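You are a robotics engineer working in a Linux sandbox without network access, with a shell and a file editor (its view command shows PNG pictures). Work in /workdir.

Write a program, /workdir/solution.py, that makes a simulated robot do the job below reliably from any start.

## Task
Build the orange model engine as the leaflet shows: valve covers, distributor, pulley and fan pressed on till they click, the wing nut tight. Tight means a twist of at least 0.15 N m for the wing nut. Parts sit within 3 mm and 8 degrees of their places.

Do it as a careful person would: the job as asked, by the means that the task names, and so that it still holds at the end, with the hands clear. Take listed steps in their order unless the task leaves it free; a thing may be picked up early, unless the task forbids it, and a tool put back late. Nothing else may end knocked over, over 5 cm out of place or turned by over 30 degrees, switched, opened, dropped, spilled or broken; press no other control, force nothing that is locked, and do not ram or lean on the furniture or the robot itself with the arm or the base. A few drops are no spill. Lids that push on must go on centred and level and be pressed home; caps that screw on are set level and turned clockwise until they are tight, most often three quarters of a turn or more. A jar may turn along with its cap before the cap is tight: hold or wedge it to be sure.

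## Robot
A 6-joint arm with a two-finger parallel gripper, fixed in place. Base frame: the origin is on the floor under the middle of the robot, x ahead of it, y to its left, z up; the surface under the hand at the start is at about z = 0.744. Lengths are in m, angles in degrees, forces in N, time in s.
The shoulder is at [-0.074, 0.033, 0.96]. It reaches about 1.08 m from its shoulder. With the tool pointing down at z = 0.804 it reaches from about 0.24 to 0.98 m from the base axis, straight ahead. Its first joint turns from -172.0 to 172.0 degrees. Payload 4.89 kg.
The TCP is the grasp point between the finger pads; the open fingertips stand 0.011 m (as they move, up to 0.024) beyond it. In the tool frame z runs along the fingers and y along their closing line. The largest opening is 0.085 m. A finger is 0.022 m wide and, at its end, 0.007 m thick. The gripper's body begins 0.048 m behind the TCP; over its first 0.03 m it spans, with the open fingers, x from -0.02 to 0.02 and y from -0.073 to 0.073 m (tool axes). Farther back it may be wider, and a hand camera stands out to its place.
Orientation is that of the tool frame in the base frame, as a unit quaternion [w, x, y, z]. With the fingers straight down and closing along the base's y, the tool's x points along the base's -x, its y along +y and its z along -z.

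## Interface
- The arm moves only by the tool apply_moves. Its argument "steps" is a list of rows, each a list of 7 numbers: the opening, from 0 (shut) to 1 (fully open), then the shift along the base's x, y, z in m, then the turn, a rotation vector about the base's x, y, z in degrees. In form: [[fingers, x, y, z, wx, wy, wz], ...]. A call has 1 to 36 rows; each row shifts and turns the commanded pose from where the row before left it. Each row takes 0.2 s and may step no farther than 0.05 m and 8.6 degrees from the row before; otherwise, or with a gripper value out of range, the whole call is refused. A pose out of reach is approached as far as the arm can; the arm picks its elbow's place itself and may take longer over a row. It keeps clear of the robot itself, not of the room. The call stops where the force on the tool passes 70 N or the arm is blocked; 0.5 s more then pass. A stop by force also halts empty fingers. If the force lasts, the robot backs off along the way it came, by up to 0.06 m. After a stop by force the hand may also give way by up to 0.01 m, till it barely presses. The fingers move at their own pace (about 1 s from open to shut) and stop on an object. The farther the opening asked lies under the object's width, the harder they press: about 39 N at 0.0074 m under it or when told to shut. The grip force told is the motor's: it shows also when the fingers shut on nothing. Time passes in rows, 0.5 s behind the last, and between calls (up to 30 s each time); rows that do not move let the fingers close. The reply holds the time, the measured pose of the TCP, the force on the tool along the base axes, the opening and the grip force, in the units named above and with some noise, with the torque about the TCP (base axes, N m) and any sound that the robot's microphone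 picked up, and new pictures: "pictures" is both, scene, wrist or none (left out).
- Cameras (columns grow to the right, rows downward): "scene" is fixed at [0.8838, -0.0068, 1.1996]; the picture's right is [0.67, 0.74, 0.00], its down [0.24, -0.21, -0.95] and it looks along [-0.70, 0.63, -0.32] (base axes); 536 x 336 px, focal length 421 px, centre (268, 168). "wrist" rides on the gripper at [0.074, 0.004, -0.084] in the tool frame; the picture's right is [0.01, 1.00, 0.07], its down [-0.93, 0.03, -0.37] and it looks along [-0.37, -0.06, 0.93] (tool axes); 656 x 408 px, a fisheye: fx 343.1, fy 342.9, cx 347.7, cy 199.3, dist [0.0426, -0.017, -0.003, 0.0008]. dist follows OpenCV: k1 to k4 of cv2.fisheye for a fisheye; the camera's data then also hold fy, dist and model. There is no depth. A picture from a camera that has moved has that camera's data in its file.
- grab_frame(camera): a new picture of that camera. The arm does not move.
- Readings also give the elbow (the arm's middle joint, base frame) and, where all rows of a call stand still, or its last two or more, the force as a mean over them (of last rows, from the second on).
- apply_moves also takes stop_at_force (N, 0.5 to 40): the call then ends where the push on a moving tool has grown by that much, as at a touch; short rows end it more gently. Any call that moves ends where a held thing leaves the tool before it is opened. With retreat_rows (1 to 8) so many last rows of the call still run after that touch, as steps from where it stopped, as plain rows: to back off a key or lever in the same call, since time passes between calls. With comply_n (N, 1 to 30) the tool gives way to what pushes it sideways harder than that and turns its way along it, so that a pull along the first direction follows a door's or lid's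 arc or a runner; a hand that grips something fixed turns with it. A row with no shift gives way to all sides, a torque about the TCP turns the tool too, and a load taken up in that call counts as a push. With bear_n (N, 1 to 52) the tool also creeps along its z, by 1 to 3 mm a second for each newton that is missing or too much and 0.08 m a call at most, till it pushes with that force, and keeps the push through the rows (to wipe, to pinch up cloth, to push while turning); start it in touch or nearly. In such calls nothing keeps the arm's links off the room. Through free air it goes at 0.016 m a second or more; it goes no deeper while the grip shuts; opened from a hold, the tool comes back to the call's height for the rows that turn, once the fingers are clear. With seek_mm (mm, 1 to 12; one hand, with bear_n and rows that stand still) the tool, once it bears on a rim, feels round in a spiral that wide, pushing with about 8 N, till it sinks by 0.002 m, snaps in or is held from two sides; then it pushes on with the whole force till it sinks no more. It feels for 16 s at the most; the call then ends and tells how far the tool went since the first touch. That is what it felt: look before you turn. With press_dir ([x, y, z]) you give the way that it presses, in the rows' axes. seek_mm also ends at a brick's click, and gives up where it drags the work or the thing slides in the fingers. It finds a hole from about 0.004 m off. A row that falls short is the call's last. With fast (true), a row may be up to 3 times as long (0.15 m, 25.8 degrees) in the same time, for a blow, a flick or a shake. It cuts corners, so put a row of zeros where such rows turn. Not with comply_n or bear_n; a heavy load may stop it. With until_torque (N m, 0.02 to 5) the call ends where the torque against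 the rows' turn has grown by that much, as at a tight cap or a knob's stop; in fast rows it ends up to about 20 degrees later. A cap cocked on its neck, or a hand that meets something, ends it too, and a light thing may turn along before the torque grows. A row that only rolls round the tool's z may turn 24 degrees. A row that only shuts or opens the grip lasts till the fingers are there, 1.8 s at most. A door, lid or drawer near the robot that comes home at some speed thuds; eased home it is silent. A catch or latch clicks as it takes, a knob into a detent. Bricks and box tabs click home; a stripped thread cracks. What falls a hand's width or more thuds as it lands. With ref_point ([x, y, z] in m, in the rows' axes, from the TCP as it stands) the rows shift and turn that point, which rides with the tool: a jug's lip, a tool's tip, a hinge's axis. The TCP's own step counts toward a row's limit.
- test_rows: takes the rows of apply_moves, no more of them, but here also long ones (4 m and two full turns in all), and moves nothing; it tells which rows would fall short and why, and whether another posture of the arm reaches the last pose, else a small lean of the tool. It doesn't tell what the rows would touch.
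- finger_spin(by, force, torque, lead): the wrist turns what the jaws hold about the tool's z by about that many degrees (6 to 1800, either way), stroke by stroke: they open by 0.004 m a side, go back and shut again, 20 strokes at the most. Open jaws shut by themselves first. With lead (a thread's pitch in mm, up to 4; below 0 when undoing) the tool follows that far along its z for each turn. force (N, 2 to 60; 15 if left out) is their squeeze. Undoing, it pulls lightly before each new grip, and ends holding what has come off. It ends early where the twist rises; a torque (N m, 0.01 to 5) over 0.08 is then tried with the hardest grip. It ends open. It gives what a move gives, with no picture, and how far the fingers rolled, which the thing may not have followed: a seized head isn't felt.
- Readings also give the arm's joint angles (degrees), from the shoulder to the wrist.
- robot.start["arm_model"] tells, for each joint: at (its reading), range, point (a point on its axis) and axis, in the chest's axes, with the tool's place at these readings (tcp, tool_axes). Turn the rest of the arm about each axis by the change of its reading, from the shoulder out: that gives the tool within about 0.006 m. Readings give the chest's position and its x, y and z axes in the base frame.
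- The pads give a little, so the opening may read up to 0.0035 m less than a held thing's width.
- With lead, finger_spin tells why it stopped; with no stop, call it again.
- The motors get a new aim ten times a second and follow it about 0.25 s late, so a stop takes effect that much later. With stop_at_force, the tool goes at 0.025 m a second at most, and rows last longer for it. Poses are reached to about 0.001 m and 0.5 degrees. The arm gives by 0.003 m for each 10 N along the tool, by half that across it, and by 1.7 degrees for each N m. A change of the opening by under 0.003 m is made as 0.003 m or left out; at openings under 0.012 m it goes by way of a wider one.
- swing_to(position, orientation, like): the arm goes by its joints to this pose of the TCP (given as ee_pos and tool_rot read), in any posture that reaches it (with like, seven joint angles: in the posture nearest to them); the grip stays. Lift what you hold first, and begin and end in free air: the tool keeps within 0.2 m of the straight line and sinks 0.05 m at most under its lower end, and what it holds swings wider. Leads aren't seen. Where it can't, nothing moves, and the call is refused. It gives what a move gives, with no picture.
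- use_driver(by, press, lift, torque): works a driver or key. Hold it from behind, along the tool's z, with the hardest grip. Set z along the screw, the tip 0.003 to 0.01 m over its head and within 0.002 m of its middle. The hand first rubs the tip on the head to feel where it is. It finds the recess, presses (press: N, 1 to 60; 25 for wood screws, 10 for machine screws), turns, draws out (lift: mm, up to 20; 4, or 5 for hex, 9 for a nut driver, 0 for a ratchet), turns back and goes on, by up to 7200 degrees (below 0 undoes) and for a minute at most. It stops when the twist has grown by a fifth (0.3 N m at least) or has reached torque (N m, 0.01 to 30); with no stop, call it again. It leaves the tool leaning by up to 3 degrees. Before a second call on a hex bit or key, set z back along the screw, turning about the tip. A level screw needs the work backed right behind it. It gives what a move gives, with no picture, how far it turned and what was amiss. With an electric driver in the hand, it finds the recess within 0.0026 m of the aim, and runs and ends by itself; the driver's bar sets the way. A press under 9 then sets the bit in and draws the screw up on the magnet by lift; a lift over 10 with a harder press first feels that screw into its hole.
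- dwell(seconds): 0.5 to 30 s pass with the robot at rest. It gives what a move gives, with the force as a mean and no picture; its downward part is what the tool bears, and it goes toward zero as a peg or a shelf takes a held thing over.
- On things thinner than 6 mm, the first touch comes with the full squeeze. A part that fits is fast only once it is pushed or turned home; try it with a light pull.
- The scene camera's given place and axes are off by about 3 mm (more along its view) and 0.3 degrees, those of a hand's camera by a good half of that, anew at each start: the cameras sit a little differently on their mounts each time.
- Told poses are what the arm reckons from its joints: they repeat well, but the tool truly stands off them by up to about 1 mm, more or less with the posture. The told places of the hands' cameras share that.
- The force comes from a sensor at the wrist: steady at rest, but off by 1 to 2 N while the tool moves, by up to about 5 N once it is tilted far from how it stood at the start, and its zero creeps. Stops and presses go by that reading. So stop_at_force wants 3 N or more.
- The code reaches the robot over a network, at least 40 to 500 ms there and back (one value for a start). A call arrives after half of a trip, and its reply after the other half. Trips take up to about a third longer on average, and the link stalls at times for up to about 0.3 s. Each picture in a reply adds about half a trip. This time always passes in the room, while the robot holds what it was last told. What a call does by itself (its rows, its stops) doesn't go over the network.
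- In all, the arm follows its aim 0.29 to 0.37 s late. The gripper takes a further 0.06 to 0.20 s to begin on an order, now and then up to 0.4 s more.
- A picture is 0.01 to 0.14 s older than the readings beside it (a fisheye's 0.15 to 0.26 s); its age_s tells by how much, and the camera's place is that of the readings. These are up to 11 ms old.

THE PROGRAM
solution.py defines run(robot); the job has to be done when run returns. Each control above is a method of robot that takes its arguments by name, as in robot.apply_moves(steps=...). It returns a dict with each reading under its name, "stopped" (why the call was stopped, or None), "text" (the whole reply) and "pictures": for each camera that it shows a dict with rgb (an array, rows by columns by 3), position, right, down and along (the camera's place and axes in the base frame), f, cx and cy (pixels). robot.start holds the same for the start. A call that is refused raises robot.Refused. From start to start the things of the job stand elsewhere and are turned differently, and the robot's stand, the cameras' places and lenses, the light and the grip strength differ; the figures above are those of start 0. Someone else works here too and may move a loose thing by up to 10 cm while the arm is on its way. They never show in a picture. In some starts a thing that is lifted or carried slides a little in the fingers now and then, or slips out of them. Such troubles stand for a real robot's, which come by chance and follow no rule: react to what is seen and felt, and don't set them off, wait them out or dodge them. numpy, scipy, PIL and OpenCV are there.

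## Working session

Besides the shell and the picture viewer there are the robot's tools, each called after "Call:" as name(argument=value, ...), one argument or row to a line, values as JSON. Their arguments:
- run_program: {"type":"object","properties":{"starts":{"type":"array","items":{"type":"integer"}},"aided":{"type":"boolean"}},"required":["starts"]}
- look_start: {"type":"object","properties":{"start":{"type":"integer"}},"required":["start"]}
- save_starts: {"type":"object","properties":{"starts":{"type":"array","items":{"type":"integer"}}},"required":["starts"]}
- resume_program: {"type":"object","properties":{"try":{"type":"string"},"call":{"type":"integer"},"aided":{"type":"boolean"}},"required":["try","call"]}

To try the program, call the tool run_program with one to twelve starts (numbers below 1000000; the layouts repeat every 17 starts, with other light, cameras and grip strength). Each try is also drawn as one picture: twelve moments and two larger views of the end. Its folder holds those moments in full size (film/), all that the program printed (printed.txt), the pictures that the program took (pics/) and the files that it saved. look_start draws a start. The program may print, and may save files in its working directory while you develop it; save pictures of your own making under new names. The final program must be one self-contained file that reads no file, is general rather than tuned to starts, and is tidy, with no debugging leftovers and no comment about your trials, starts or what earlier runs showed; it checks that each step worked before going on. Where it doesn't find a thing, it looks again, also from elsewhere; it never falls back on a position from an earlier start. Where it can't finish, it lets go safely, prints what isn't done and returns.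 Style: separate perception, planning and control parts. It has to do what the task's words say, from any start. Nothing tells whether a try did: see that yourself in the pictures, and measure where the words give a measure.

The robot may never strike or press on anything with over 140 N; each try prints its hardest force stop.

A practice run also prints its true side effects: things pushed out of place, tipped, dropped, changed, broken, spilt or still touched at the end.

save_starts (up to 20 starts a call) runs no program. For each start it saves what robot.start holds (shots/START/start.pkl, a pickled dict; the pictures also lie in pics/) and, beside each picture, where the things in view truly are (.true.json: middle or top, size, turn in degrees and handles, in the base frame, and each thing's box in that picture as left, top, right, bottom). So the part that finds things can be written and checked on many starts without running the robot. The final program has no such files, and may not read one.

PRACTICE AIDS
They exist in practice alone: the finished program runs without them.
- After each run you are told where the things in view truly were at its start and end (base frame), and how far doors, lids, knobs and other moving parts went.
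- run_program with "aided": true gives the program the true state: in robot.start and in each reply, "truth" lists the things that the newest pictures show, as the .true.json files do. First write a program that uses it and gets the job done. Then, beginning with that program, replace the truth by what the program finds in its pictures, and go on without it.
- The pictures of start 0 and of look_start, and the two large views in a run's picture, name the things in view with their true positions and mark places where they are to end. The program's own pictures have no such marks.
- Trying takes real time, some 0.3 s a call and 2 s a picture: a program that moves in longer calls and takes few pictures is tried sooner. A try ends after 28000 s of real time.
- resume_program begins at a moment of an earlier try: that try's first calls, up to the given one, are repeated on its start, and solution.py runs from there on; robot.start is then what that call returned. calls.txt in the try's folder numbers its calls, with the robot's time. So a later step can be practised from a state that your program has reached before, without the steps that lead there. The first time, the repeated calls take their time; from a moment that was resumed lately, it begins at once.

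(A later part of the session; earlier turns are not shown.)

```bash
cd /workdir; grep -v 'MARK\|stock' runs/014_start3/notes.txt | awk '{ if ($2=="peck") {n++; if (n>6) next} else n=0; print }' | cut -c1-150
```

```text
18 inspect intake manifold [0.98, 0.98, 0.48] err[ 0.1  0.2 -1.1]
18 plan True 1.7 lean 0
21 pregrasp intake manifold 0.89 [0.  0.  0.2] err[ 0.1  0.2 -0.8]
23 grip False [-0.4 -0.2  0.1] 32.2 31.9 43.0 [ 0.31 -0.34  0.67]
25 load intake manifold 0.91 [-0.4  0.3  0.6] [ 0.3 -0.4  0.2] err[ 0.7  0.2 -1.2]
27 load intake manifold 0.81 [ 0.1  0.1 -0.1] [-0.3  0.2 -0.1] err[-0.5  0.3 -1.6]
27 engine 0.81 [-0.2 -0.  -0.1] [-0.   -0.04 -0.01]
30 peck [-0.3  0.8 -0.1] [ 0.92 -0.03  0.7 ] True None
31 load intake manifold 0.8 [ 0.1 -0.2 -0.1] [ 0.7 -0.1  0.1] err[-0.5 -0.  -1.5]
34 seated intake manifold True 0.86 [-0.1  0.5 -0.2] [-0.1 -0.2 -0.2] err[-0.4 -0.1 -0.5]
36 inspect distributor [0.64, 0.62, 0.17] err[ 0.   0.1 -1. ]
36 plan True 1.7 lean 60
39 pregrasp distributor 0.59 [0.1 0.3 0.2] err[ 0.1  0.4 -0.8]
41 grip False [ 0.2 -0.1 -0.4] 18.0 18.0 40.9 [ 2.41 -1.42 -0.53]
43 load distributor 0.54 [ 3.  -0.1  2.3] [-0.2  9.4 -0.3] err[-0.7 -0.2 -1.7]
45 load distributor 0.56 [ 0.5  0.  -0.7] [0.  0.2 0. ] err[0.6 0.7 1.9]
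45 engine 0.81 [-0.   0.6  0.1] [0.01 0.03 0.01]
48 peck [-0.3  0.6 11.6] [-3.98  2.01  0.1 ] True None
50 peck [ 0.1 -0.8 11.6] [-3.58  1.52  0.3 ] True None
52 peck [-0.4  0.4 11.6] [-4.35  1.87  0.4 ] True None
54 peck [ 0.6  0.2 11.8] [-4.31  0.92  0.  ] True None
56 peck [-0.4 -0.1 11.7] [-4.17  1.94  0.  ] True None
58 peck [ 0.  -0.5 11.7] [-3.95  1.38  0.  ] True None
136 laid [-0.1 -0.1  4.7]
138 SETBACK distributor it does not slide on
140 inspect distributor [0.57, 0.4, 0.28] err[ 0.4 -0.  -1.2]
140 plan True 1.6 lean 60
143 pregrasp distributor 0.54 [-0.6 -0.1  0.7] err[-0.2 -0.1 -0.4]
145 grip False [-0.4 -0.2 -0.6] 18.0 18.0 36.8 [ 2.2  -1.41 -0.8 ]
147 load distributor 0.68 [0.2 0.1 0.3] [ 0.1 -0.2  0.3] err[-0.2  0.2 -0.6]
149 load distributor 0.78 [-0.2  0.1  0.4] [-0.   0.4 -0.1] err[-0.4  0.2  0. ]
149 engine 0.79 [-0.2  0.7  0. ] [0.01 0.01 0.02]
152 peck [-0.1 -0.1  1.2] [-4.04  1.88  1.  ] True None
153 push -0.0006702522933518112 [ 3.8 -3.3  0.8] snap True
154 load distributor 0.79 [ 0.2 -0.  -0.4] [ 0.  -1.2  0.1] err[-0.2  0.7 -1. ]
157 seated distributor True 0.74 [ 0.3 -0.  -0. ] [-0.3  0.6  0. ] err[-0.5  0.8 -0.8]
160 inspect valve cover [0.72, 0.71, 0.57] err[0.4 0.5 0.2]
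160 plan True 3.4 lean 15
163 pregrasp valve cover 0.68 [-0.4  0.1 -0.4] err[ 0.1  0.6 -0.2]
165 grip False [ 0.2  0.5 -0.1] 24.6 24.4 42.8 [ 0.15 -0.38  0.19]
167 load valve cover 0.73 [ 0.4  0.5 -0.8] [0.1 0.4 0. ] err[-0.2  0.8 -0.3]
169 load valve cover 0.71 [ 0.3  0.1 -0.2] [-0.2  0.5 -0. ] err[ 0.1 -0.9  0.7]
169 engine 0.81 [-0.1 -0.3 -0.1] [ 0.02 -0.02 -0.11]
172 peck [-0.3  0.   1.8] [-1.67  0.51  1.21] True None
173 push 0.00024622129542504687 [0.  0.4 1.9] snap True
174 load valve cover 0.82 [-0.2 -0.   0. ] [-0.1 -0.1 -0. ] err[ 0.2 -0.5  0.7]
177 seated valve cover True 0.82 [-0.1  0.   0.1] [0.1 0.5 0. ] err[ 0.3 -0.4  0.3]
179 inspect valve cover [0.81, 0.8, 0.69] err[-0.4  0.1  0.4]
179 plan True 3.6 lean 15
182 pregrasp valve cover 0.79 [ 0.   0.1 -0.1] err[-0.4  0.2  0.3]
184 grip False [-0.4 -0.4  0.3] 24.6 24.4 43.8 [-0.32  0.18  0.78]
186 load valve cover 0.69 [ 0.3 -0.4 -0.1] [-0.2  0.4  0.2] err[-0.6 -0.   0.2]
188 load valve cover 0.62 [-0.1  0.   0.3] [-0.1 -0.3 -0.1] err[ 0.5 -0.2  0. ]
188 engine 0.8 [-0.2  0.1  0.1] [ 0.11 -0.01  0.03]
191 peck [-0.4  0.3  1.1] [ 2.08 -0.27 -1.09] True None
192 push 0.0010838984919818787 [ 1.6 -1.4  1.2] None True
193 load valve cover 0.63 [ 0.4  0.  -0.5] [ 0.1  0.6 -0. ] err[ 0.3 -0.5  0.6]
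196 seated valve cover False 0.82 [-0.3  0.3  1.6] [-0.   0.5 -0.1] err[ 0.3 -0.6  0.4]
201 press [-0.5 -0.1 -0.1] [-0.1  -1.22  5.8 ] None
202 press [-0.4 -0.  -0.1] [-0.89 -1.9   9.97] None
203 press [-0.4 -0.  -0.1] [-0.74 -2.89 15.55] None
204 press [-0.4 -0.  -0.2] [-0.66 -5.57 18.85] None
205 press [-0.4 -0.  -0.3] [-0.45 -6.68 24.45] None
206 press [-0.3 -0.  -0.4] [-1.19 -7.22 28.56] None
207 press [ 0.   0.1 -1.4] [-1.17 -7.59 30.42] snap
209 seated valve cover True 0.78 [0.  0.4 0.4] [-0.2 -0.7 -0.1] err[0.3 0.4 0.6]
211 inspect pulley [0.7, 0.67, 0.13] err[-0.6  0.2 -0.6]
211 plan True 2.0 lean 45
214 pregrasp pulley 0.62 [-0.1  0.  -1.1] err[-0.7  0.2 -1.7]
216 grip False [-0.1  0.2 -0.1] 28.4 27.6 40.8 [-0.7   1.22  1.58]
218 load pulley 0.71 [ 0.2  0.  -0.3] [ 0.2 -0.4  0.2] err[ 0.2  0.  -1.3]
220 load pulley 0.72 [ 0.4  0.1 -0.2] [-0.   0.5 -0. ] err[ 0.1  0.2 -0.3]
220 engine 0.73 [-0.2 -0.8 -0.7] [-0.05  0.11 -0.03]
223 peck [-0.   0.1  2.1] [ 3.67 -0.1   3.16] True None
224 push -0.0005675823214151207 [ 2.5 -3.3 -1.3] None True
225 load pulley 0.68 [-0.1  0.2 -0.6] [-0.1 -1.2 -0.2] err[-0.3  3.3 -0.4]
228 seated pulley False 0.75 [0.2 0.2 1.4] [ 0.7 -0.1  0.3] err[-0.   1.7 -0.8]
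233 press [0.1 0.5 2.1] [-0.18 -1.19  4.67] None
234 press [0.1 0.8 1.8] [-0.18 -1.19 13.34] None
235 press [0.2 1.2 1.7] [-0.13 -1.15 18.84] None
236 press [0.2 1.2 1.6] [-0.16 -1.09 23.56] None
237 press [0.  1.1 0.4] [-0.26 -0.83 30.25] snap
239 seated pulley True 0.0 [-0.  0.  0.] [0. 0. 0.] err[-0.   2.1 -0.9]
241 inspect fan [0.82, 0.82, 0.14] err[ 0.6 -0.6  0.1]
241 plan True 1.7 lean 45
244 pregrasp fan 0.82 [ 0.1 -0.   0.7] err[ 0.7 -0.6  0.8]
246 grip False [ 0.4 -0.2 -0.1] 17.0 16.8 37.9 [ 1.45 -0.26  0.79]
248 load fan 0.65 [-0.3 -0.3  0.9] [-0.3  2.2 -0.1] err[-0.1 -0.6 -0.5]
250 load fan 0.51 [-0.3  0.3  1.1] [ 0.1  1.5 -0.6] err[-0.1  1.5 -0.1]
250 engine 0.8 [-0.4 -0.7 -0.8] [-0.03 -0.02 -0.05]
253 peck [ 0.2 -0.3  2.2] [-2.33 -3.44  2.46] True None
254 push -0.00013792345208830242 [ 3.5 -3.3  2.7] snap True
255 load fan 0.58 [ 0.7 -0.2  0.2] [-0.4  0.5  0.7] err[ 0.7  2.  -0. ]
258 seated fan True 0.86 [ 0.8 -0.9  3.2] [0.4 1.3 0. ] err[-0.1 -1.   0.5]
260 inspect carburetor [0.87, 0.87, 0.13] err[-0.4 -0.2 -0.3]
260 plan True 0.3 lean 0
263 pregrasp carburetor 0.67 [0.1 0.1 0.3] err[-0.3 -0.  -0. ]
265 grip False [-0.5 -0.3 -0.2] 28.4 28.3 41.1 [ 1.16 -0.66  0.16]
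267 load carburetor 0.66 [-0.7 -0.3  1. ] [ 0.  -0.3 -0.1] err[ 0.2 -0.3 -1.3]
269 load carburetor 0.64 [ 0.   0.1 -0. ] [-0.7  0.2  0.2] err[ 0.1  0.8 -0.9]
269 engine 0.68 [-0.   0.1  0.2] [ 0.02 -0.02  0.08]
272 peck [-0.3  0.3 -1.2] [ 0.52 -1.63  4.  ] False None
273 load carburetor 0.59 [ 0.3  0.1 -0.1] [-0.1  0.4 -0.1] err[-0.5  0.7 -1.2]
276 seated carburetor True 0.6 [-0.2 -0.  -1.2] [ 0.2 -0.9 -0.1] err[-0.5  0.4 -1.3]
278 inspect air cleaner [0.94, 0.94, 0.11] err[0.5 0.5 0.5]
278 plan True 0.0 lean 0
281 pregrasp air cleaner 0.65 [-0.1  0.  -0.9] err[ 0.3  0.6 -0.4]
283 grip False [ 0.3 -0.5  0.3] 54.9 54.0 47.8 [ 1.15 -0.51  0.77]
285 load air cleaner 0.51 [ 0.3 -0.5 -0.3] [0.2 0.5 0. ] err[ 0.3 -0.1  0. ]
287 load air cleaner 0.53 [-0.1 -0.1  0.1] [ 0.2 -1.2  0. ] err[-0.6 -0.1  0.1]
287 engine 0.71 [ 0.1  0.  -0. ] [ 0.03  0.01 -0.03]
290 peck [0.1 0.  0.3] [ 0.98 -0.46  0.9 ] True None
291 load air cleaner 0.55 [ 0.  -0.1 -0.3] [ 0.3  2.9 -0. ] err[ 0.3 -0.1 -0.1]
294 seated air cleaner True 0.74 [ 0.3 -0.8  1.8] [-3.3  1.3 -0. ] err[ 0.  -1.   1.9]
296 inspect wing nut [0.86, 0.86, 0.07] err[-0.1 -0.2 -0.4]
296 plan True 2.5 lean 0
299 pregrasp wing nut 0.8 [ 0.1  0.1 -0.8] err[ 0.  -0.1 -1.2]
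301 grip False [-0.4  0.  -0.5] 13.1 12.4 41.3 [0.71 0.09 0.41]
303 load wing nut 0.83 [ 0.1 -0.1  0.2] [-0.   1.   0.5] err[ 1.1 -0.3 -1.3]
305 load wing nut 0.79 [-0.1 -0.1  0.1] [ 0.2 -0.2 -0.4] err[ 0.9 -0.  -1.7]
305 engine 0.6 [-0.1  0.3 -0.1] [ 0.01 -0.04  0.04]
308 peck [0.2 0.5 7.6] [ 0.49 -0.42  0.6 ] True None
310 peck [0.  0.  4.5] [1.31 0.05 1.1 ] True None
311 screw 4.4 [ 1.9 -3.4  0.3] [0.1  0.01 0.02] None None
312 screw 4.0 [ 1.1 -0.7 -0.3] [0.06 0.08 0.02] None None
313 screw 4.0 [-0.9  2.1 -0.2] [0.09 0.03 0.  ] None None
314 load wing nut 0.77 [-0.3  0.  -0.4] [-0.2  0.1 -0.7] err[-0.2  0.2 -0.4]
317 seated wing nut True 0.16 [ 0.1  0.1 -2.1] [ 0.5 -0.2 -0.1] err[-0.1  0.6 -7. ]
```

View /workdir/runs/014_start3/film.png

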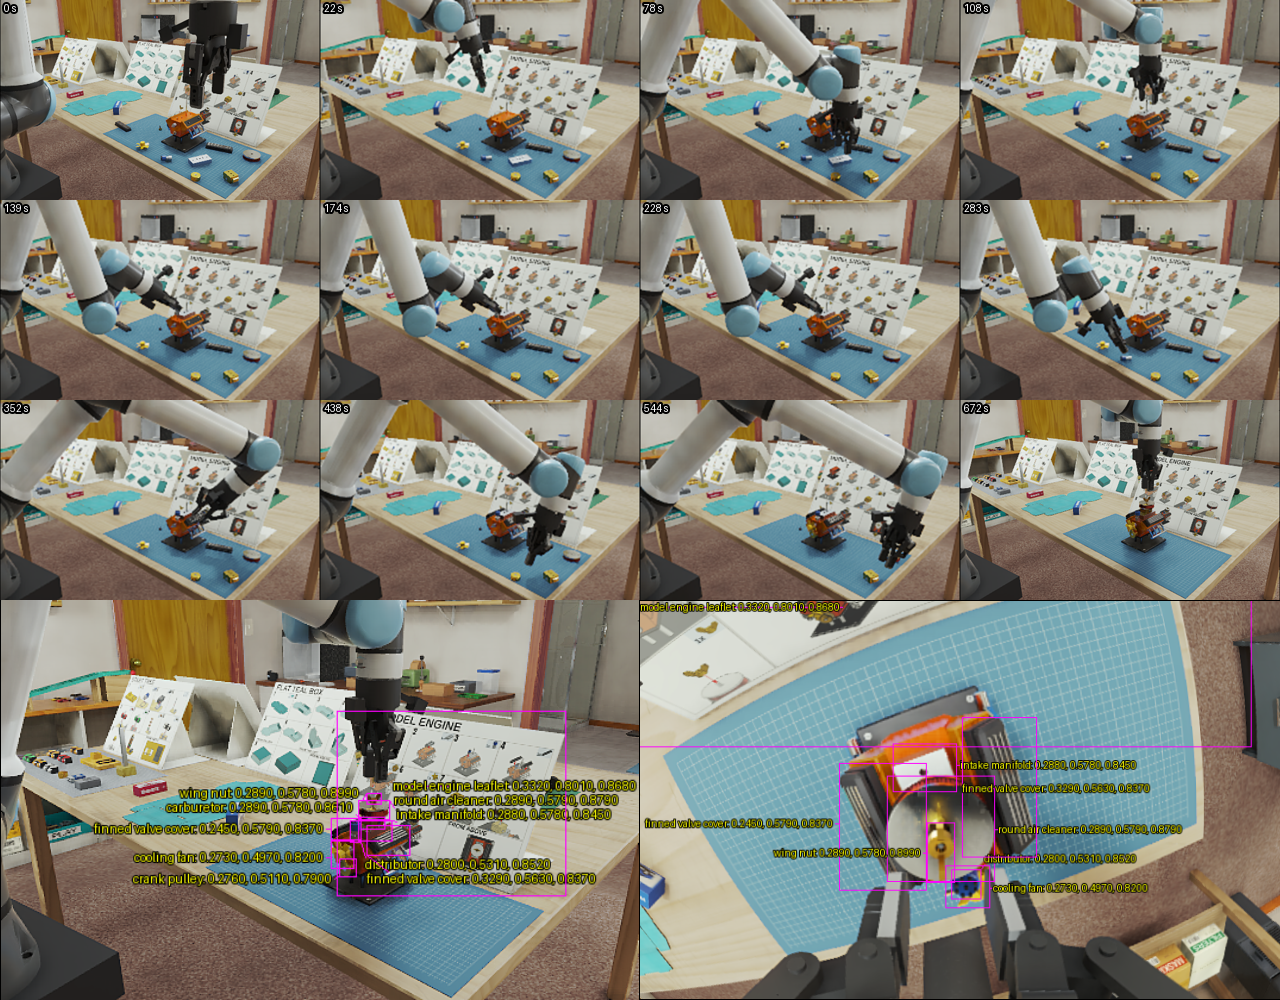

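```bash
cd /workdir && cat > dev/n.sh <<'E'
#!/bin/bash
# n.sh RUN regex
grep -v 'MARK' /workdir/runs/$1/notes.txt | awk '{ if ($2=="peck") {n++; last=$0; if (n>2) next} else {if (n>2) print "  ..(" n ") " last; n=0}; print }' | grep -E "$2" | cut -c1-140
E
chmod +x dev/n.sh; for r in 9 6; do echo == $r; dev/n.sh 014_start$r 'peck|SETB|push|screw|seated|snap|laid|load (dis|int|pul)|pregrasp (pul|dis)|grip'; done
```

```text
== 9
25 grip False [-0.2 -0.7  0.8] 73.9 73.6 41.4 [-0.24  0.    0.8 ]
27 load intake manifold 0.62 [-1.   1.2  0.2] [-0.6 -1.2 -0.5] err[-2.3  1.4 -0.3]
30 laid [ 0.3 -0.1 -0.6]
39 grip False [ 0.6 -0.3 -0. ] 34.9 34.8 43.0 [-0.33 -0.65  0.65]
41 load intake manifold 0.85 [-0.2 -0.   0.7] [ 0.1 -0.4 -0.4] err[-0.7  1.6 -0.9]
43 load intake manifold 0.73 [ 0.  -0.1 -0.1] [ 0.4 -0.3  0.2] err[-0.8  1.1  0.1]
47 peck [0.2 0.6 0.2] [ 0.46 -1.02  0.5 ] True None
48 load intake manifold 0.74 [ 0.2  0.1 -0.3] [-0.4  0.  -0.3] err[-1.1  1.   0.2]
51 seated intake manifold True 0.74 [0.2 0.3 1.2] [ 0.4 -0.7  0.4] err[-1.3  1.8  0.9]
56 pregrasp distributor 0.66 [-0.1 -0.1 -0.3] err[-1.4  2.   0.7]
58 grip False [-0.7 -0.5 -0.3] 19.5 19.2 39.0 [-0.31 -0.16  1.3 ]
60 load distributor 0.68 [-0.2  1.   0.1] [ 0.2 -0.1  0.5] err[-0.6  1.1  0.2]
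63 load distributor 0.59 [3.1 0.6 2.9] [-0.5  7.1 -0.7] err[2.1 0.9 0.7]
66 peck [ 0.1 -0.4 11.4] [-0.2   0.46  0.6 ] True None
68 peck [ 0.2 -0.3 11.5] [-0.41 -0.11  0.5 ] True None
  ..(45) 154 peck [-0.1  0.2 11.2] [-0.67  0.84  0.9 ] True None
160 laid [ 0.1  0.5 -1.6]
162 SETBACK distributor it does not slide on
167 pregrasp distributor 0.62 [-0.1 -0.1 -0.2] err[-1.   2.4  0.2]
169 grip False [-0.4  0.5 -0.1] 19.5 19.2 37.9 [-0.34 -0.56  1.9 ]
171 load distributor 0.62 [ 0.1  0.8 -0.7] [-0.2 -2.1 -0.1] err[-1.2  2.4 -0. ]
174 load distributor 0.68 [ 0.1 -0.2  0.3] [0.2 0.6 0.4] err[-0.2 -0.1 -1.6]
177 peck [-0.2 -0.2  8.1] [ 0.55  1.99 -0.2 ] True None
179 peck [ 0.1 -0.4  0.4] [0.34 1.42 1.8 ] True None
180 push -0.0008792469023382807 [ 0.2 -0.1  1.5] snap True
181 load distributor 0.61 [-0.3 -0.  -0.5] [ 0.1 -1.3  0.1] err[ 0.1  0.8 -1.8]
184 seated distributor True 0.67 [-0.   0.3  0.4] [0.2 0.6 0. ] err[-0.6  0.6 -0.1]
192 grip False [-0.3 -1.  -0.3] 26.7 26.8 41.4 [-0.37  0.1  -0.02]
199 peck [-0.5  0.5 -0.1] [-1.57  0.22  1.95] True None
200 push -0.001759981674004197 [-2.   0.8  1.3] snap True
204 seated valve cover True 0.72 [-0.4  0.5 -1.2] [-0.5 -1.6 -0.8] err[-0.4  2.6  0.6]
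211 grip False [-0.4 -0.1  0.2] 26.7 26.8 42.8 [-0.05  0.29  0.51]
218 peck [-0.1  1.  -0.6] [-1.1   0.08  0.8 ] True None
219 push -0.0012431059228479799 [-1.6  1.6  0.9] None True
223 seated valve cover False 0.73 [-0.5  0.5 -1.2] [0.9 0.6 0.4] err[ 0.2  0.5 -1.7]
234 press [ 0.   0.7 -2.4] [-1.86 -4.15 29.82] snap
236 seated valve cover True 0.43 [-3.2 -0.5  2.8] [4.  1.9 1.8] err[-4.5  4.   0.9]
241 pregrasp pulley 0.47 [ 1.  -0.5 -1.5] err[-0.3  0.4 -1.8]
243 grip False [0.4 0.5 0.5] 30.8 30.0 39.3 [-1.09 -0.27 -1.14]
245 load pulley 0.61 [-0.   0.2  0.6] [-0.   1.9 -0.1] err[-0.7  0.2 -2. ]
248 load pulley 0.67 [-0.7  0.3 -0.3] [-0.5 -4.8 -0.5] err[0.7 2.8 0.3]
251 peck [-0.3 -0.1  0.3] [-0.2  -1.6   3.71] True None
252 push -0.0019311546233693258 [-1.8 -1.3 -0.2] None True
253 load pulley 0.58 [ 1.2 -0.2 -1.9] [ 0.3 -3.2  0.4] err[ 1.1  2.5 -0.2]
256 seated pulley False 0.72 [ 0.2 -0.9  0.7] [ 0.3 -0.3 -0.7] err[ 0.7  2.1 -0.6]
265 press [-0.7  0.  -0.3] [-0.1  -0.32 27.02] snap
267 seated pulley True 0.0 [-0.  0. -0.] [0. 0. 0.] err[0.2 1.6 0.4]
274 grip False [ 0.3 -0.5  0.3] 18.5 18.5 43.2 [-0.59  0.38  2.05]
281 peck [-0.5  0.1  2.1] [-0.5   0.55  2.65] True None
282 push 0.0018984466121420573 [-2.4 -1.3 -0.8] None True
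286 seated fan False 0.8 [ 0.8 -0.4  4.9] [ 1.7  0.9 -0.1] err[-2.   0.2  1. ]
296 press [ 0.5  0.  -1.3] [-1.11 -0.66 27.99] snap
298 seated fan True 0.76 [ 1.2 -1.1  2.2] [1.9 1.4 0.5] err[-0.5  0.5  0.7]
306 grip False [0.6 0.4 0.1] 30.8 30.8 43.1 [-0.48  0.38  0.27]
313 peck [ 0.3  1.1 -1.7] [-0.8  -1.29  3.1 ] False None
317 seated carburetor True 0.54 [ 0.3  0.5 -1.3] [ 0.7 -0.3  0.1] err[-1.1  1.8 -0.5]
324 grip False [0.6 0.1 0.1] 59.5 58.4 47.1 [-0.51  0.71  0.11]
331 peck [-0.8  0.   1. ] [-0.64 -0.31  0.5 ] True None
335 seated air cleaner True 0.69 [-0.6  0.   1.5] [ 0.7 -0.1 -0. ] err[-1.6  1.2  1.8]
342 grip False [-0.  -0.2 -0.2] 14.2 13.7 36.7 [-0.47  0.51 -0.25]
349 peck [0.2 0.8 4.9] [0.13 0.15 0.1 ] True None
350 screw 5.0 [ 2.9  1.4 -0.4] [-0.04 -0.13  0.03] None None
351 screw 4.7 [ 1.6  7.6 -1. ] [ 0.05 -0.24  0.01] None None
352 screw 4.7 [ 2.1  7.8 -1.2] [ 0.05 -0.17  0.01] None None
356 seated wing nut True 0.18 [ 1.3  0.4 -3.6] [ 0.1  0.4 -0.4] err[ 0.7 -0.  -7.9]
== 6
24 grip False [-0.4  0.1 -0.7] 35.8 35.5 41.7 [ 0.46 -0.5  -0.54]
26 load intake manifold 0.55 [-2.6  0.   1.7] [-0.2 -4.7 -0.1] err[ 0.8 -2.3 -2.5]
28 load intake manifold 0.64 [ 0.6 -0.2 -1.8] [-0.2 -1.5 -0. ] err[ 0.5 -1.2 -0.9]
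31 peck [ 0.4 -0.1 68.3] [-0.96  0.38 -0.7 ] True None
33 peck [ 0.1  0.3 68.2] [-1.25 -0.46 -0.8 ] True None
  ..(26) 81 peck [-0.6  1.3 54.4] [-3.22  3.11 -2.2 ] True None
86 laid [0.4 0.1 2.3]
88 SETBACK intake manifold it does not slide on
95 grip False [-0.8  0.1  0.1] 35.8 35.5 43.1 [ 0.64 -0.53 -0.4 ]
97 load intake manifold 0.61 [-2.9 -0.5  1.7] [-0.3 -4.6  0.2] err[ 0.5 -1.5 -2.9]
99 load intake manifold 0.64 [ 0.2  0.5 -1. ] [-0.3 -2.5 -0.9] err[ 1.3 -1.7 -2.3]
102 peck [-0.3  1.  65.4] [-1.85  1.07 -2.5 ] True None
104 peck [ 0.4 -0.5 66.9] [-1.15  0.35 -1.5 ] True None
  ..(27) 154 peck [-1.   1.9 55. ] [-2.69  3.68 -2.  ] True None
159 laid [0.2 0.2 2.1]
161 SETBACK intake manifold it does not slide on
168 grip False [-0.   0.2 -0.3] 35.8 35.5 44.5 [ 0.7   0.25 -1.01]
170 load intake manifold 0.59 [-2.8  0.4  1.8] [-0.7 -4.9  0.2] err[ 1.2 -1.6 -2.6]
172 load intake manifold 0.74 [ 2.9 -0.2 -2.8] [ 0.2  2.9 -0.5] err[ 1.4 -0.1  0.8]
176 peck [-0.2 -0.1  1.6] [-0.41  0.05 -1.8 ] True None
177 load intake manifold 0.79 [ 0.3 -0.2  0.7] [0.2 1.8 0.3] err[ 0.2  0.  -0.6]
180 seated intake manifold True 1.0 [-0.1 -0.1 -0. ] [-0.2 -0.1 -0.2] err[ 0.2 -0.1 -0.9]
185 pregrasp distributor 0.66 [ 0.1  0.  -0.7] err[ 0.2 -0.8  0.1]
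187 grip False [-0.6  0.3 -0.8] 20.0 19.9 43.1 [-1.94  1.36  0.02]
189 load distributor 0.5 [ 3.6 -0.9  2.2] [0.5 9.  0.7] err[ 0.9  0.9 -0.6]
191 load distributor 0.59 [ 0.3 -0.1 -0.5] [ 0.  -2.3  0. ] err[0.9 1.7 1.9]
194 peck [ 0.4  0.3 12.9] [-2.55 -0.9  -2.7 ] True None
196 peck [ 0.4  0.5 13. ] [-2.33 -0.94 -2.8 ] True None
  ..(41) 274 peck [-0.6 -0.8  3.1] [ 0.46  2.23 -2.  ] True None
279 laid [-0.2  0.8 -0.8]
281 SETBACK distributor it does not slide on
286 pregrasp distributor 0.67 [ 0.5 -0.1 -0.7] err[ 0.3 -0.6  0. ]
288 grip False [-0.5  0.4 -0.2] 20.0 19.7 38.5 [-1.88  1.47 -0.17]
290 load distributor 0.5 [ 2.9 -0.9  2.7] [0.4 6.4 0.4] err[ 0.2 -0.4 -1.2]
292 load distributor 0.62 [ 0.  -0.   0.1] [-0.   0.1 -0. ] err[ 1.2  1.1 -0.2]
295 peck [-0.7 -0.  11.6] [-2.28 -0.4  -2.7 ] True None
297 peck [ 0.1  0.3 11.4] [-2.29 -0.72 -3.4 ] True None
  ..(34) 361 peck [ 0.4 -0.7  2.4] [-1.9  -0.28 -3.9 ] True None
362 push 0.00046608861351887104 [ 0.3 -2.9 14. ] snap False
363 load distributor 0.69 [ 0.2 -0.3  1. ] [0.4 2.5 0.5] err[ 0.5  1.7 -1. ]
365 SETBACK distributor the arm fell short
372 grip False [-0.1  0.4  0.2] 27.3 27.1 42.4 [-1.28  0.58 -1.86]
380 peck [ 0.2 -0.1  5.7] [-2.64 -3.06 -1.56] True None
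382 peck [ 0.  -0.3  4.7] [ 0.35 -1.97 -2.64] True None
  ..(3) 384 peck [-0.5 -0.4  2. ] [-2.87 -1.61  0.19] True None
385 push 0.0006869004478707134 [16.1  0.  12.9] snap False
388 SETBACK valve cover the arm fell short
396 grip False [-0.5  0.2  0.6] 27.3 27.1 43.7 [-1.34  0.26 -1.02]
403 peck [0.3 1.4 2.8] [-2.14  2.01 -1.21] True None
405 peck [-0.8 -0.7  4.7] [-4.33  0.04  0.5 ] True None
  ..(4) 409 peck [ 0.1  0.6 -0.8] [-3.55  0.34  0.24] True None
410 push -0.0021754224525148413 [-18.7  -0.3  13.3] None False
413 SETBACK valve cover the arm fell short
423 press [ 0.4 -0.2 -1.5] [-1.86 -5.1  24.03] snap
425 seated valve cover True 0.53 [-2.6  0.3  0.7] [0.7 3.9 0.2] err[-1.4  0.2 -1.1]
430 pregrasp pulley 0.01 [ 0.9  0.5 -1.3] err[24.1 68.9 -2.7]
430 SETBACK pulley it has been moved
437 pregrasp pulley 0.64 [ 0.4 -0.2 -2. ] err[ 0.8 -0.7 -3.2]
439 grip False [ 0.2 -0.3  1.2] 31.5 31.2 48.2 [-1.3   1.06  3.01]
441 load pulley 0.65 [ 0.2 -0.1 -0.4] [-0.1 -1.1 -0.1] err[ 0.4 -0.  -2.7]
443 load pulley 0.64 [-0.1 -0.3 -0.9] [ 0.1 -2.5  0.2] err[ 0.3  2.4 -0.2]
446 peck [-0.5 -0.4  6.9] [ 0.62 -3.1   1.63] True None
448 peck [0.7 0.5 5.9] [ 1.33 -3.4   0.93] True None
  ..(9) 462 peck [ 0.3 -0.4  6.8] [ 1.63 -3.5   0.89] True None
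467 laid [ 0.6  0.1 -0.4]
469 SETBACK pulley it does not slide on
474 pregrasp pulley 0.74 [ 0.6 -0.4 -1.7] err[-0.2 -0.9 -3.6]
476 grip False [0.6 0.1 1.8] 31.5 30.7 39.9 [0.56 0.65 2.71]
478 load pulley 0.62 [ 0.3  0.3 -0.4] [-0.1 -0.1 -0.2] err[-0.3 -1.  -2.6]
480 load pulley 0.7 [ 0.1 -0.3 -1. ] [ 0.2 -1.9  0.2] err[ 0.4  2.5 -0. ]
483 peck [ 0.4  0.3 -0.4] [ 1.37 -3.4   1.93] True None
484 push -0.0020856408038569356 [ 1.9 -1.6 -3.1] snap True
485 load pulley 0.72 [-0.1 -0.1  0.2] [ 0.1 -0.2  0.1] err[ 0.6  2.9 -0.3]
488 seated pulley True 0.77 [ 0.3  0.4 -0.5] [ 1.3 -0.1 -0.1] err[0.2 1.  0.1]
495 grip False [ 0.2 -0.3 -0.1] 18.9 18.7 40.5 [-3.63  1.92 -1.24]
502 peck [-0.2  0.1  0.8] [-4.81  0.48  2.16] True None
503 push -0.0005578392998017018 [ 1.6 -1.9 -4.7] snap True
507 seated fan True 0.82 [ 0.4 -0.4  2.3] [ 0.6  0.8 -0.9] err[-0.3 -2.2 -0.2]
514 grip False [0.  0.5 0.3] 31.5 31.7 43.5 [-1.86  0.16 -0.88]
522 peck [-0.3  0.1 -0.3] [-0.1  -0.02 -1.6 ] True None
526 seated carburetor True 0.63 [ 0.   0.8 -1.3] [-1.2  1.  -0.1] err[ 0.2 -0.6 -1.3]
534 grip False [0.4 0.8 1. ] 61.0 60.5 47.9 [-0.82  0.73 -0.54]
541 peck [0.4 0.8 1.3] [-1.86  0.83 -1.  ] True None
545 seated air cleaner True 0.64 [ 0.1 -0.4  1.8] [-2.4  0.3  0. ] err[ 0.1 -1.7  2.4]
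552 grip False [ 0.3 -0.3  0.3] 14.5 13.9 39.7 [-2.08  0.41 -1.07]
557 laid [ 0.  -0.1 -0.1]
566 grip False [-0.3  0.2  0.1] 14.5 13.9 36.0 [-1.    0.37 -1.35]
573 peck [-0.1  0.3  4.4] [-0.4  -0.05 -0.9 ] True None
574 screw 4.3 [-2.2  2.1 -1. ] [-0.03 -0.01  0.02] None None
575 screw 4.2 [-4.5  1.2 -1.3] [ 0.02 -0.14  0.03] None None
576 screw 4.2 [-6.7  2.1 -1.1] [-0.01 -0.13  0.02] None None
580 seated wing nut True 0.12 [ 0.5  0.2 -2.1] [-0.5 -0.1 -0.2] err[ 1.4  0.1 -6.1]
```

```bash
cd /workdir && for r in 15; do echo == $r; dev/n.sh 014_start$r 'peck|SETB|push|screw|seated|snap|laid|load|insp'; done; echo == 14; dev/n.sh 014_start14 . | tail -42 | head -30; echo == 8;  dev/n.sh 014_start8 . | head -32 | tail -23
```

```text
== 15
18 inspect intake manifold [0.99, 0.99, 0.48] err[ 0.4 -0.4 -1.1]
25 load intake manifold 0.94 [-1.1  0.4  1.3] [ 0.3 -1.   0.1] err[ 1.4 -0.1 -1.1]
28 SETBACK intake manifold it slipped out of the fingers
30 inspect intake manifold [0.99, 0.46, 0.33] err[-0.4  0.4 -0.7]
37 load intake manifold 0.95 [-0.9  1.   1.2] [-0.4 -0.7 -0.4] err[ 0.5  0.1 -1.3]
39 load intake manifold 0.72 [ 0.1 -0.2 -0.3] [ 0.8  0.  -0. ] err[ 0.7  0.7 -0.4]
43 peck [ 0.   0.8 -0.1] [-0.31 -0.89  1.5 ] True None
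44 load intake manifold 0.75 [ 0.1  0.  -0. ] [-0.2 -0.1  0. ] err[-0.  -0.1 -0.6]
47 seated intake manifold True 0.9 [-0.   0.5 -0.1] [ 0.1 -0.  -0.1] err[-0.1 -0.1  0.3]
49 inspect distributor [0.57, 0.54, 0.32] err[0.  0.5 0.1]
56 load distributor 0.57 [ 3.7 -0.7  1.5] [-0.1  8.4 -0.2] err[-0.  -1.7  0.3]
59 load distributor 0.71 [-1.2  0.3  1.3] [-0.6 -1.1 -0.8] err[0.8 0.7 0.4]
62 peck [ 0.5 -0.  10.1] [1.16 2.71 3.3 ] True None
64 peck [ 0.3 -0.6 10.1] [0.74 1.61 3.  ] True None
  ..(18) 96 peck [-0.  -0.7  1.4] [0.13 2.14 4.8 ] True None
97 push -0.0002699181468690387 [-4.5 -4.7 25.6] snap False
98 load distributor 0.67 [0.2 0.1 0.6] [0.1 1.6 0.1] err[ 1.3  0.  -0.2]
100 SETBACK distributor the arm fell short
103 inspect valve cover [0.65, 0.44, 0.31] err[ 0.  -0.2  1. ]
110 load valve cover 0.72 [ 0.   0.1 -0.4] [-0.5 -0.3  0.1] err[0.6 0.  1.3]
112 load valve cover 0.64 [ 0.  -0.   0.2] [ 0.4 -0.3 -0.1] err[-0.1  0.1  1. ]
115 peck [-0.3  0.3  1.8] [ 1.24 -3.7   3.77] True None
116 push 0.0002750509458832144 [  8.4 -15.3  19.9] snap False
117 load valve cover 0.68 [-0.   0.  -0.1] [ 0.2  0.3 -0. ] err[-0.3 -0.6  0.9]
119 SETBACK valve cover the arm fell short
121 inspect valve cover [0.7, 0.68, 0.55] err[-0.6  0.2  0.5]
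128 load valve cover 0.6 [-0.1  0.1 -0.1] [-0.7 -0.3 -0.1] err[-0.1  0.7 -0.7]
130 load valve cover 0.62 [-0.4 -0.1  2.4] [-0.5  0.9  0. ] err[ 2.4 -0.4 -1.7]
133 peck [ 0.1  0.7 -1.7] [-2.47  2.3   1.54] True None
134 push -0.0036218800120182866 [-12.   10.6  17.1] snap False
135 load valve cover 0.51 [ 0.2  0.4 -2.2] [ 0.8 -0.4 -0.2] err[ 0.7  0.3 -0.4]
137 SETBACK valve cover the arm fell short
139 inspect pulley [0.76, 0.67, 0.08] err[-0.6  0.  -1.8]
146 load pulley 0.81 [ 0.5  0.3 -0.8] [ 0.2  0.3 -0.2] err[ 0.  -0.5  1.2]
149 laid [ 0.6 -0.2  0.6]
153 inspect pulley [0.54, 0.53, 0.12] err[ 0.3 -0.1 -0.5]
160 load pulley 0.66 [-0.5  0.1 -1. ] [ 0.  -3.5 -0. ] err[ 0.5 -0.1 -1.9]
162 load pulley 0.64 [-0.1 -0.1  0. ] [ 0.  -0.4  0. ] err[1.1 1.7 1. ]
165 peck [0.4 0.2 5.4] [-0.63  1.7   2.57] True None
167 peck [0.1 0.1 0.3] [-0.86  2.    4.03] True None
168 push -0.0018971296265077528 [-2.9 -2.5  1.7] snap True
169 load pulley 0.71 [-0.1  0.1  0.3] [0.  0.3 0.1] err[1.6 2.2 0.7]
172 seated pulley True 0.78 [-0.3  0.4 -0.2] [ 1.4 -1.2  0.5] err[0.2 0.8 0.9]
175 inspect fan [0.84, 0.83, 0.15] err[-0.   0.   1.1]
182 load fan 0.85 [-0.5  0.   0.6] [ 0.3  0.  -0. ] err[0.5 0.1 0.4]
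185 load fan 0.44 [-0.4 -0.2  0.2] [-0.7 -0.3  0.4] err[ 0.7 -0.1 -0. ]
188 peck [-0.3  0.3  2.5] [1.28 1.98 4.08] True None
189 push 0.0014728337668503816 [-2.7 -2.3  2.2] snap True
190 load fan 0.47 [-0.4 -0.1  0.1] [-0.8 -0.6  0.6] err[ 0.8  0.3 -0. ]
193 seated fan True 0.83 [0.4 0.2 1.9] [ 0.2 -0.1 -0.1] err[ 0.  -0.2  0.1]
196 inspect carburetor [0.72, 0.11, 0.1] err[-0.   0.2 -0.6]
198 inspect carburetor [0.85, 0.84, 0.08] err[ 0.1  0.3 -0.4]
205 load carburetor 0.76 [-0.8 -0.7  0.3] [ 0.7 -1.6 -0.2] err[-1.   0.9  0.4]
208 SETBACK carburetor it slipped out of the fingers
210 inspect carburetor [0.85, 0.15, 0.08] err[-0.3  0.8 -0.3]
217 load carburetor 0.65 [-0.7  0.3  0.4] [-0.  -1.1  0.2] err[ 0.9 -0.2  0.3]
219 load carburetor 0.59 [-0.1  0.2  0. ] [-0.2 -0.  -0. ] err[ 0.5  0.7 -0.1]
222 peck [ 0.2  0.6 -0.5] [-0.22 -0.69  0.7 ] True None
223 load carburetor 0.62 [-0.   0.  -0.3] [-0.  -0.5 -0.1] err[0.2 0.1 0.6]
226 seated carburetor True 0.67 [-0.1  0.7 -0.5] [1.2 0.6 0.1] err[-0.2  0.1  0.2]
228 inspect air cleaner [0.96, 0.96, 0.08] err[-0.1 -0.2  1.8]
235 load air cleaner 0.54 [-0.2  0.1  0.2] [ 0.3 -0.3 -0. ] err[0.7 0.4 0.7]
238 SETBACK air cleaner it slipped out of the fingers
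255 inspect air cleaner [0.99, 0.98, 0.06] err[0.2 0.1 1.5]
262 load air cleaner 0.38 [-1.5 -0.4  0. ] [-1.9 -3.1  0.2] err[-1.1  0.2  0.4]
265 SETBACK air cleaner it slipped out of the fingers
267 inspect air cleaner [0.98, 0.11, 0.06] err[-0.3  0.2  1.6]
275 SETBACK air cleaner it slipped out of the fingers
277 inspect air cleaner [0.98, 0.13, 0.09] err[0.4 0.5 1.5]
284 load air cleaner 0.53 [-0.3 -0.3  0.7] [ 0.3  0.1 -0.1] err[-0.6  0.4  0.1]
286 load air cleaner 0.53 [ 0.   0.1 -0. ] [ 0.1  0.1 -0. ] err[-0.1  1.2 -0.5]
289 peck [ 0.1  0.  -0.6] [-0.46 -1.59  1.1 ] True None
290 load air cleaner 0.44 [-0.2  0.1 -0.1] [-0.1 -0.6  0. ] err[0.5 0.6 0.1]
293 seated air cleaner True 0.58 [-0.1 -1.8  0.3] [0.2 0.4 0. ] err[-1.  -0.4  0.7]
295 inspect wing nut [0.85, 0.85, 0.13] err[ 0.4 -0.1  0.8]
302 load wing nut 0.77 [ 0.3  0.5 -0.2] [ 0.   0.5 -0.2] err[0.2 0.1 0.9]
305 laid [-0.4  0.2  0.1]
309 inspect wing nut [0.95, 0.94, 0.13] err[-0.4  0.5  0.7]
316 load wing nut 0.84 [-0.2  0.4  0.3] [-0.1  0.7 -0.2] err[ 0.9 -0.2  0.4]
318 load wing nut 0.82 [-0.   0.1  0. ] [-0.3  0.1 -0. ] err[ 0.5 -0.8 -0.2]
321 peck [-0.   0.5  4.7] [-0.4  -1.09  0.7 ] True None
322 screw 4.8 [-4.8  0.1  0.4] [ 0.07 -0.2   0.01] None None
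323 screw 4.5 [-4.7  3.6  0. ] [ 0.12 -0.3   0.  ] None None
324 screw 4.5 [-5.6  5.7  0.1] [ 0.18 -0.2   0.  ] None None
325 load wing nut 0.78 [ 0.3 -0.1 -0.1] [-0.1  0.3  0. ] err[ 0.6 -0.4  0.8]
328 seated wing nut True 0.13 [-0.   0.5 -2.1] [-0.3 -0.8 -0.4] err[ 0.9 -0.3 -5.8]
== 14
140 peck [-0.   1.2  1.8] [-0.64 -0.7   4.07] True None
141 push 5.069452710077665e-06 [-0.1 -2.9 -1.3] None True
142 load pulley 0.54 [ 0.6 -0.5 -2.9] [-0.  -1.8  0.2] err[-0.4  4.2  0.4]
145 seated pulley False 0.16 [ 1.2  0.2 -0.4] [0.  0.  1.2] err[ 2.6 49.4 45.2]
150 press [ 0.  -0.5 -4.4] [-0.31 -0.13  0.45] None
151 press [ 0.1 -0.7 -5.7] [-0.47 -0.18  4.82] None
152 press [ 0.1 -0.7 -5.7] [-0.55 -0.21  9.73] None
153 press [ 0.1 -0.6 -5.8] [-2.32 -0.21 16.63] None
154 press [ 0.  -0.6 -5.8] [-0.77 -0.21 23.65] None
155 press [ 0.1 -0.5 -5.9] [-2.29 -0.22 30.57] None
156 press [ 0.  -0.5 -5.9] [-2.59 -0.21 35.68] None
157 press [ 0.  -0.4 -5.9] [-0.69 -0.22 42.56] None
158 press [ 0.  -0.4 -5.9] [-2.13 -0.22 49.62] None
159 press [-0.1 -0.3 -6. ] [-0.56 -0.21 56.39] None
161 seated pulley False 0.09 [ 0.3 -0.1  1.3] [0.3 0.  0.6] err[ 1.7 47.6 44.9]
166 press [ 0.6  0.5 -6. ] [ 0.25 -0.15  0.22] None
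167 press [ 0.6  0.4 -6. ] [ 0.07 -0.08  4.73] None
168 press [ 0.7  0.5 -6.1] [-1.26 -0.15 11.08] None
170 seated pulley False 0.1 [ 0.  -0.7  4.8] [-0.2  0.   0.3] err[ 1.6 44.1 44.4]
175 press [ 0.2  0.4 -4.7] [-0.02  0.18 -0.49] None
176 press [-0.   0.4 -5.7] [ 1.28 -0.01  3.03] None
177 press [ 0.   0.4 -5.8] [-0.07  0.03  8.88] None
178 press [ 0.   0.5 -5.8] [-0.24  0.04 17.58] None
179 press [-0.1  0.5 -5.8] [-0.16  0.01 23.05] None
180 press [-0.1  0.6 -5.9] [-0.12  0.03 27.86] None
181 press [-0.1  0.6 -5.9] [-0.09  0.01 36.9 ] None
182 press [-0.1  0.7 -5.9] [ 0.04 -0.   41.91] None
183 press [-0.1  0.7 -6. ] [-1.48 -0.03 48.72] None
185 seated pulley False 0.08 [-0.1 -0.1  1.4] [ 0.2 -0.  -0.1] err[ 1.3 47.6 44.9]
190 press [-0.2 -0.9 -4.5] [-0.46  0.06  0.51] None
== 8
18 inspect intake manifold [0.97, 0.97, 0.48] err[-0.3 -0.1 -0.9]
18 plan True 1.8 lean 0
21 pregrasp intake manifold 0.81 [-0.  -0.1 -0.3] err[-0.3 -0.2 -1.2]
23 grip False [-0.8 -0.2  0.3] 32.4 32.4 45.8 [0.27 0.39 1.12]
25 load intake manifold 0.84 [ 0.2 -0.5  0.2] [ 0.2 -0.2  0.2] err[ 0.7 -0.5 -1.5]
28 SETBACK intake manifold it slipped out of the fingers
30 inspect intake manifold [0.23, 0.22, 0.21] err[ -3.3 -88.9  -6.5]
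44 stock fan [0.72, 0.17] err[-0.  -0.6  0. ]
44 stock air cleaner [0.98, 0.1] err[-0.4 -0.4 -0.2]
44 stock intake manifold [0.39, 0.31] err[265.  193.6  -9.3]
44 stock valve cover [0.75, 0.48] err[-0.1 -0.1  0.9]
44 stock valve cover [0.2, 0.15]
44 stock carburetor [0.61, 0.12] err[-0.1 -0.2 -2.1]
44 stock distributor [0.5, 0.26] err[ 0.2  0.  -0.6]
44 stock pulley [0.7, 0.1] err[-0.3 -0.4 -0.6]
44 stock wing nut [0.67, 0.15] err[ 0.3 -0.2  0.1]
46 inspect intake manifold [0.42, 0.4, 0.36] err[264.9 193.2  -9. ]
46 plan True 1.7 lean 0
49 pregrasp intake manifold 0.32 [-0.1  0.2 -0.9] err[264.9 193.4 -10. ]
51 grip False [-0.7  0.3  1.4] 32.4 23.5 17.7 [ 0.41 -1.17  2.39]
53 SETBACK intake manifold the fingers did not get hold of it
55 inspect intake manifold [0.33, 0.3, 0.29] err[268.9 175.1  -6.5]
69 stock fan [0.71, 0.16] err[-0.2 -0.7  0.2]
```

```bash
cd /workdir && python dev/show.py '014_start3,014_start6,014_start9' 'load dist|^(26|28|172) load int' 380 5 1.7
```

```text
(no output)
```

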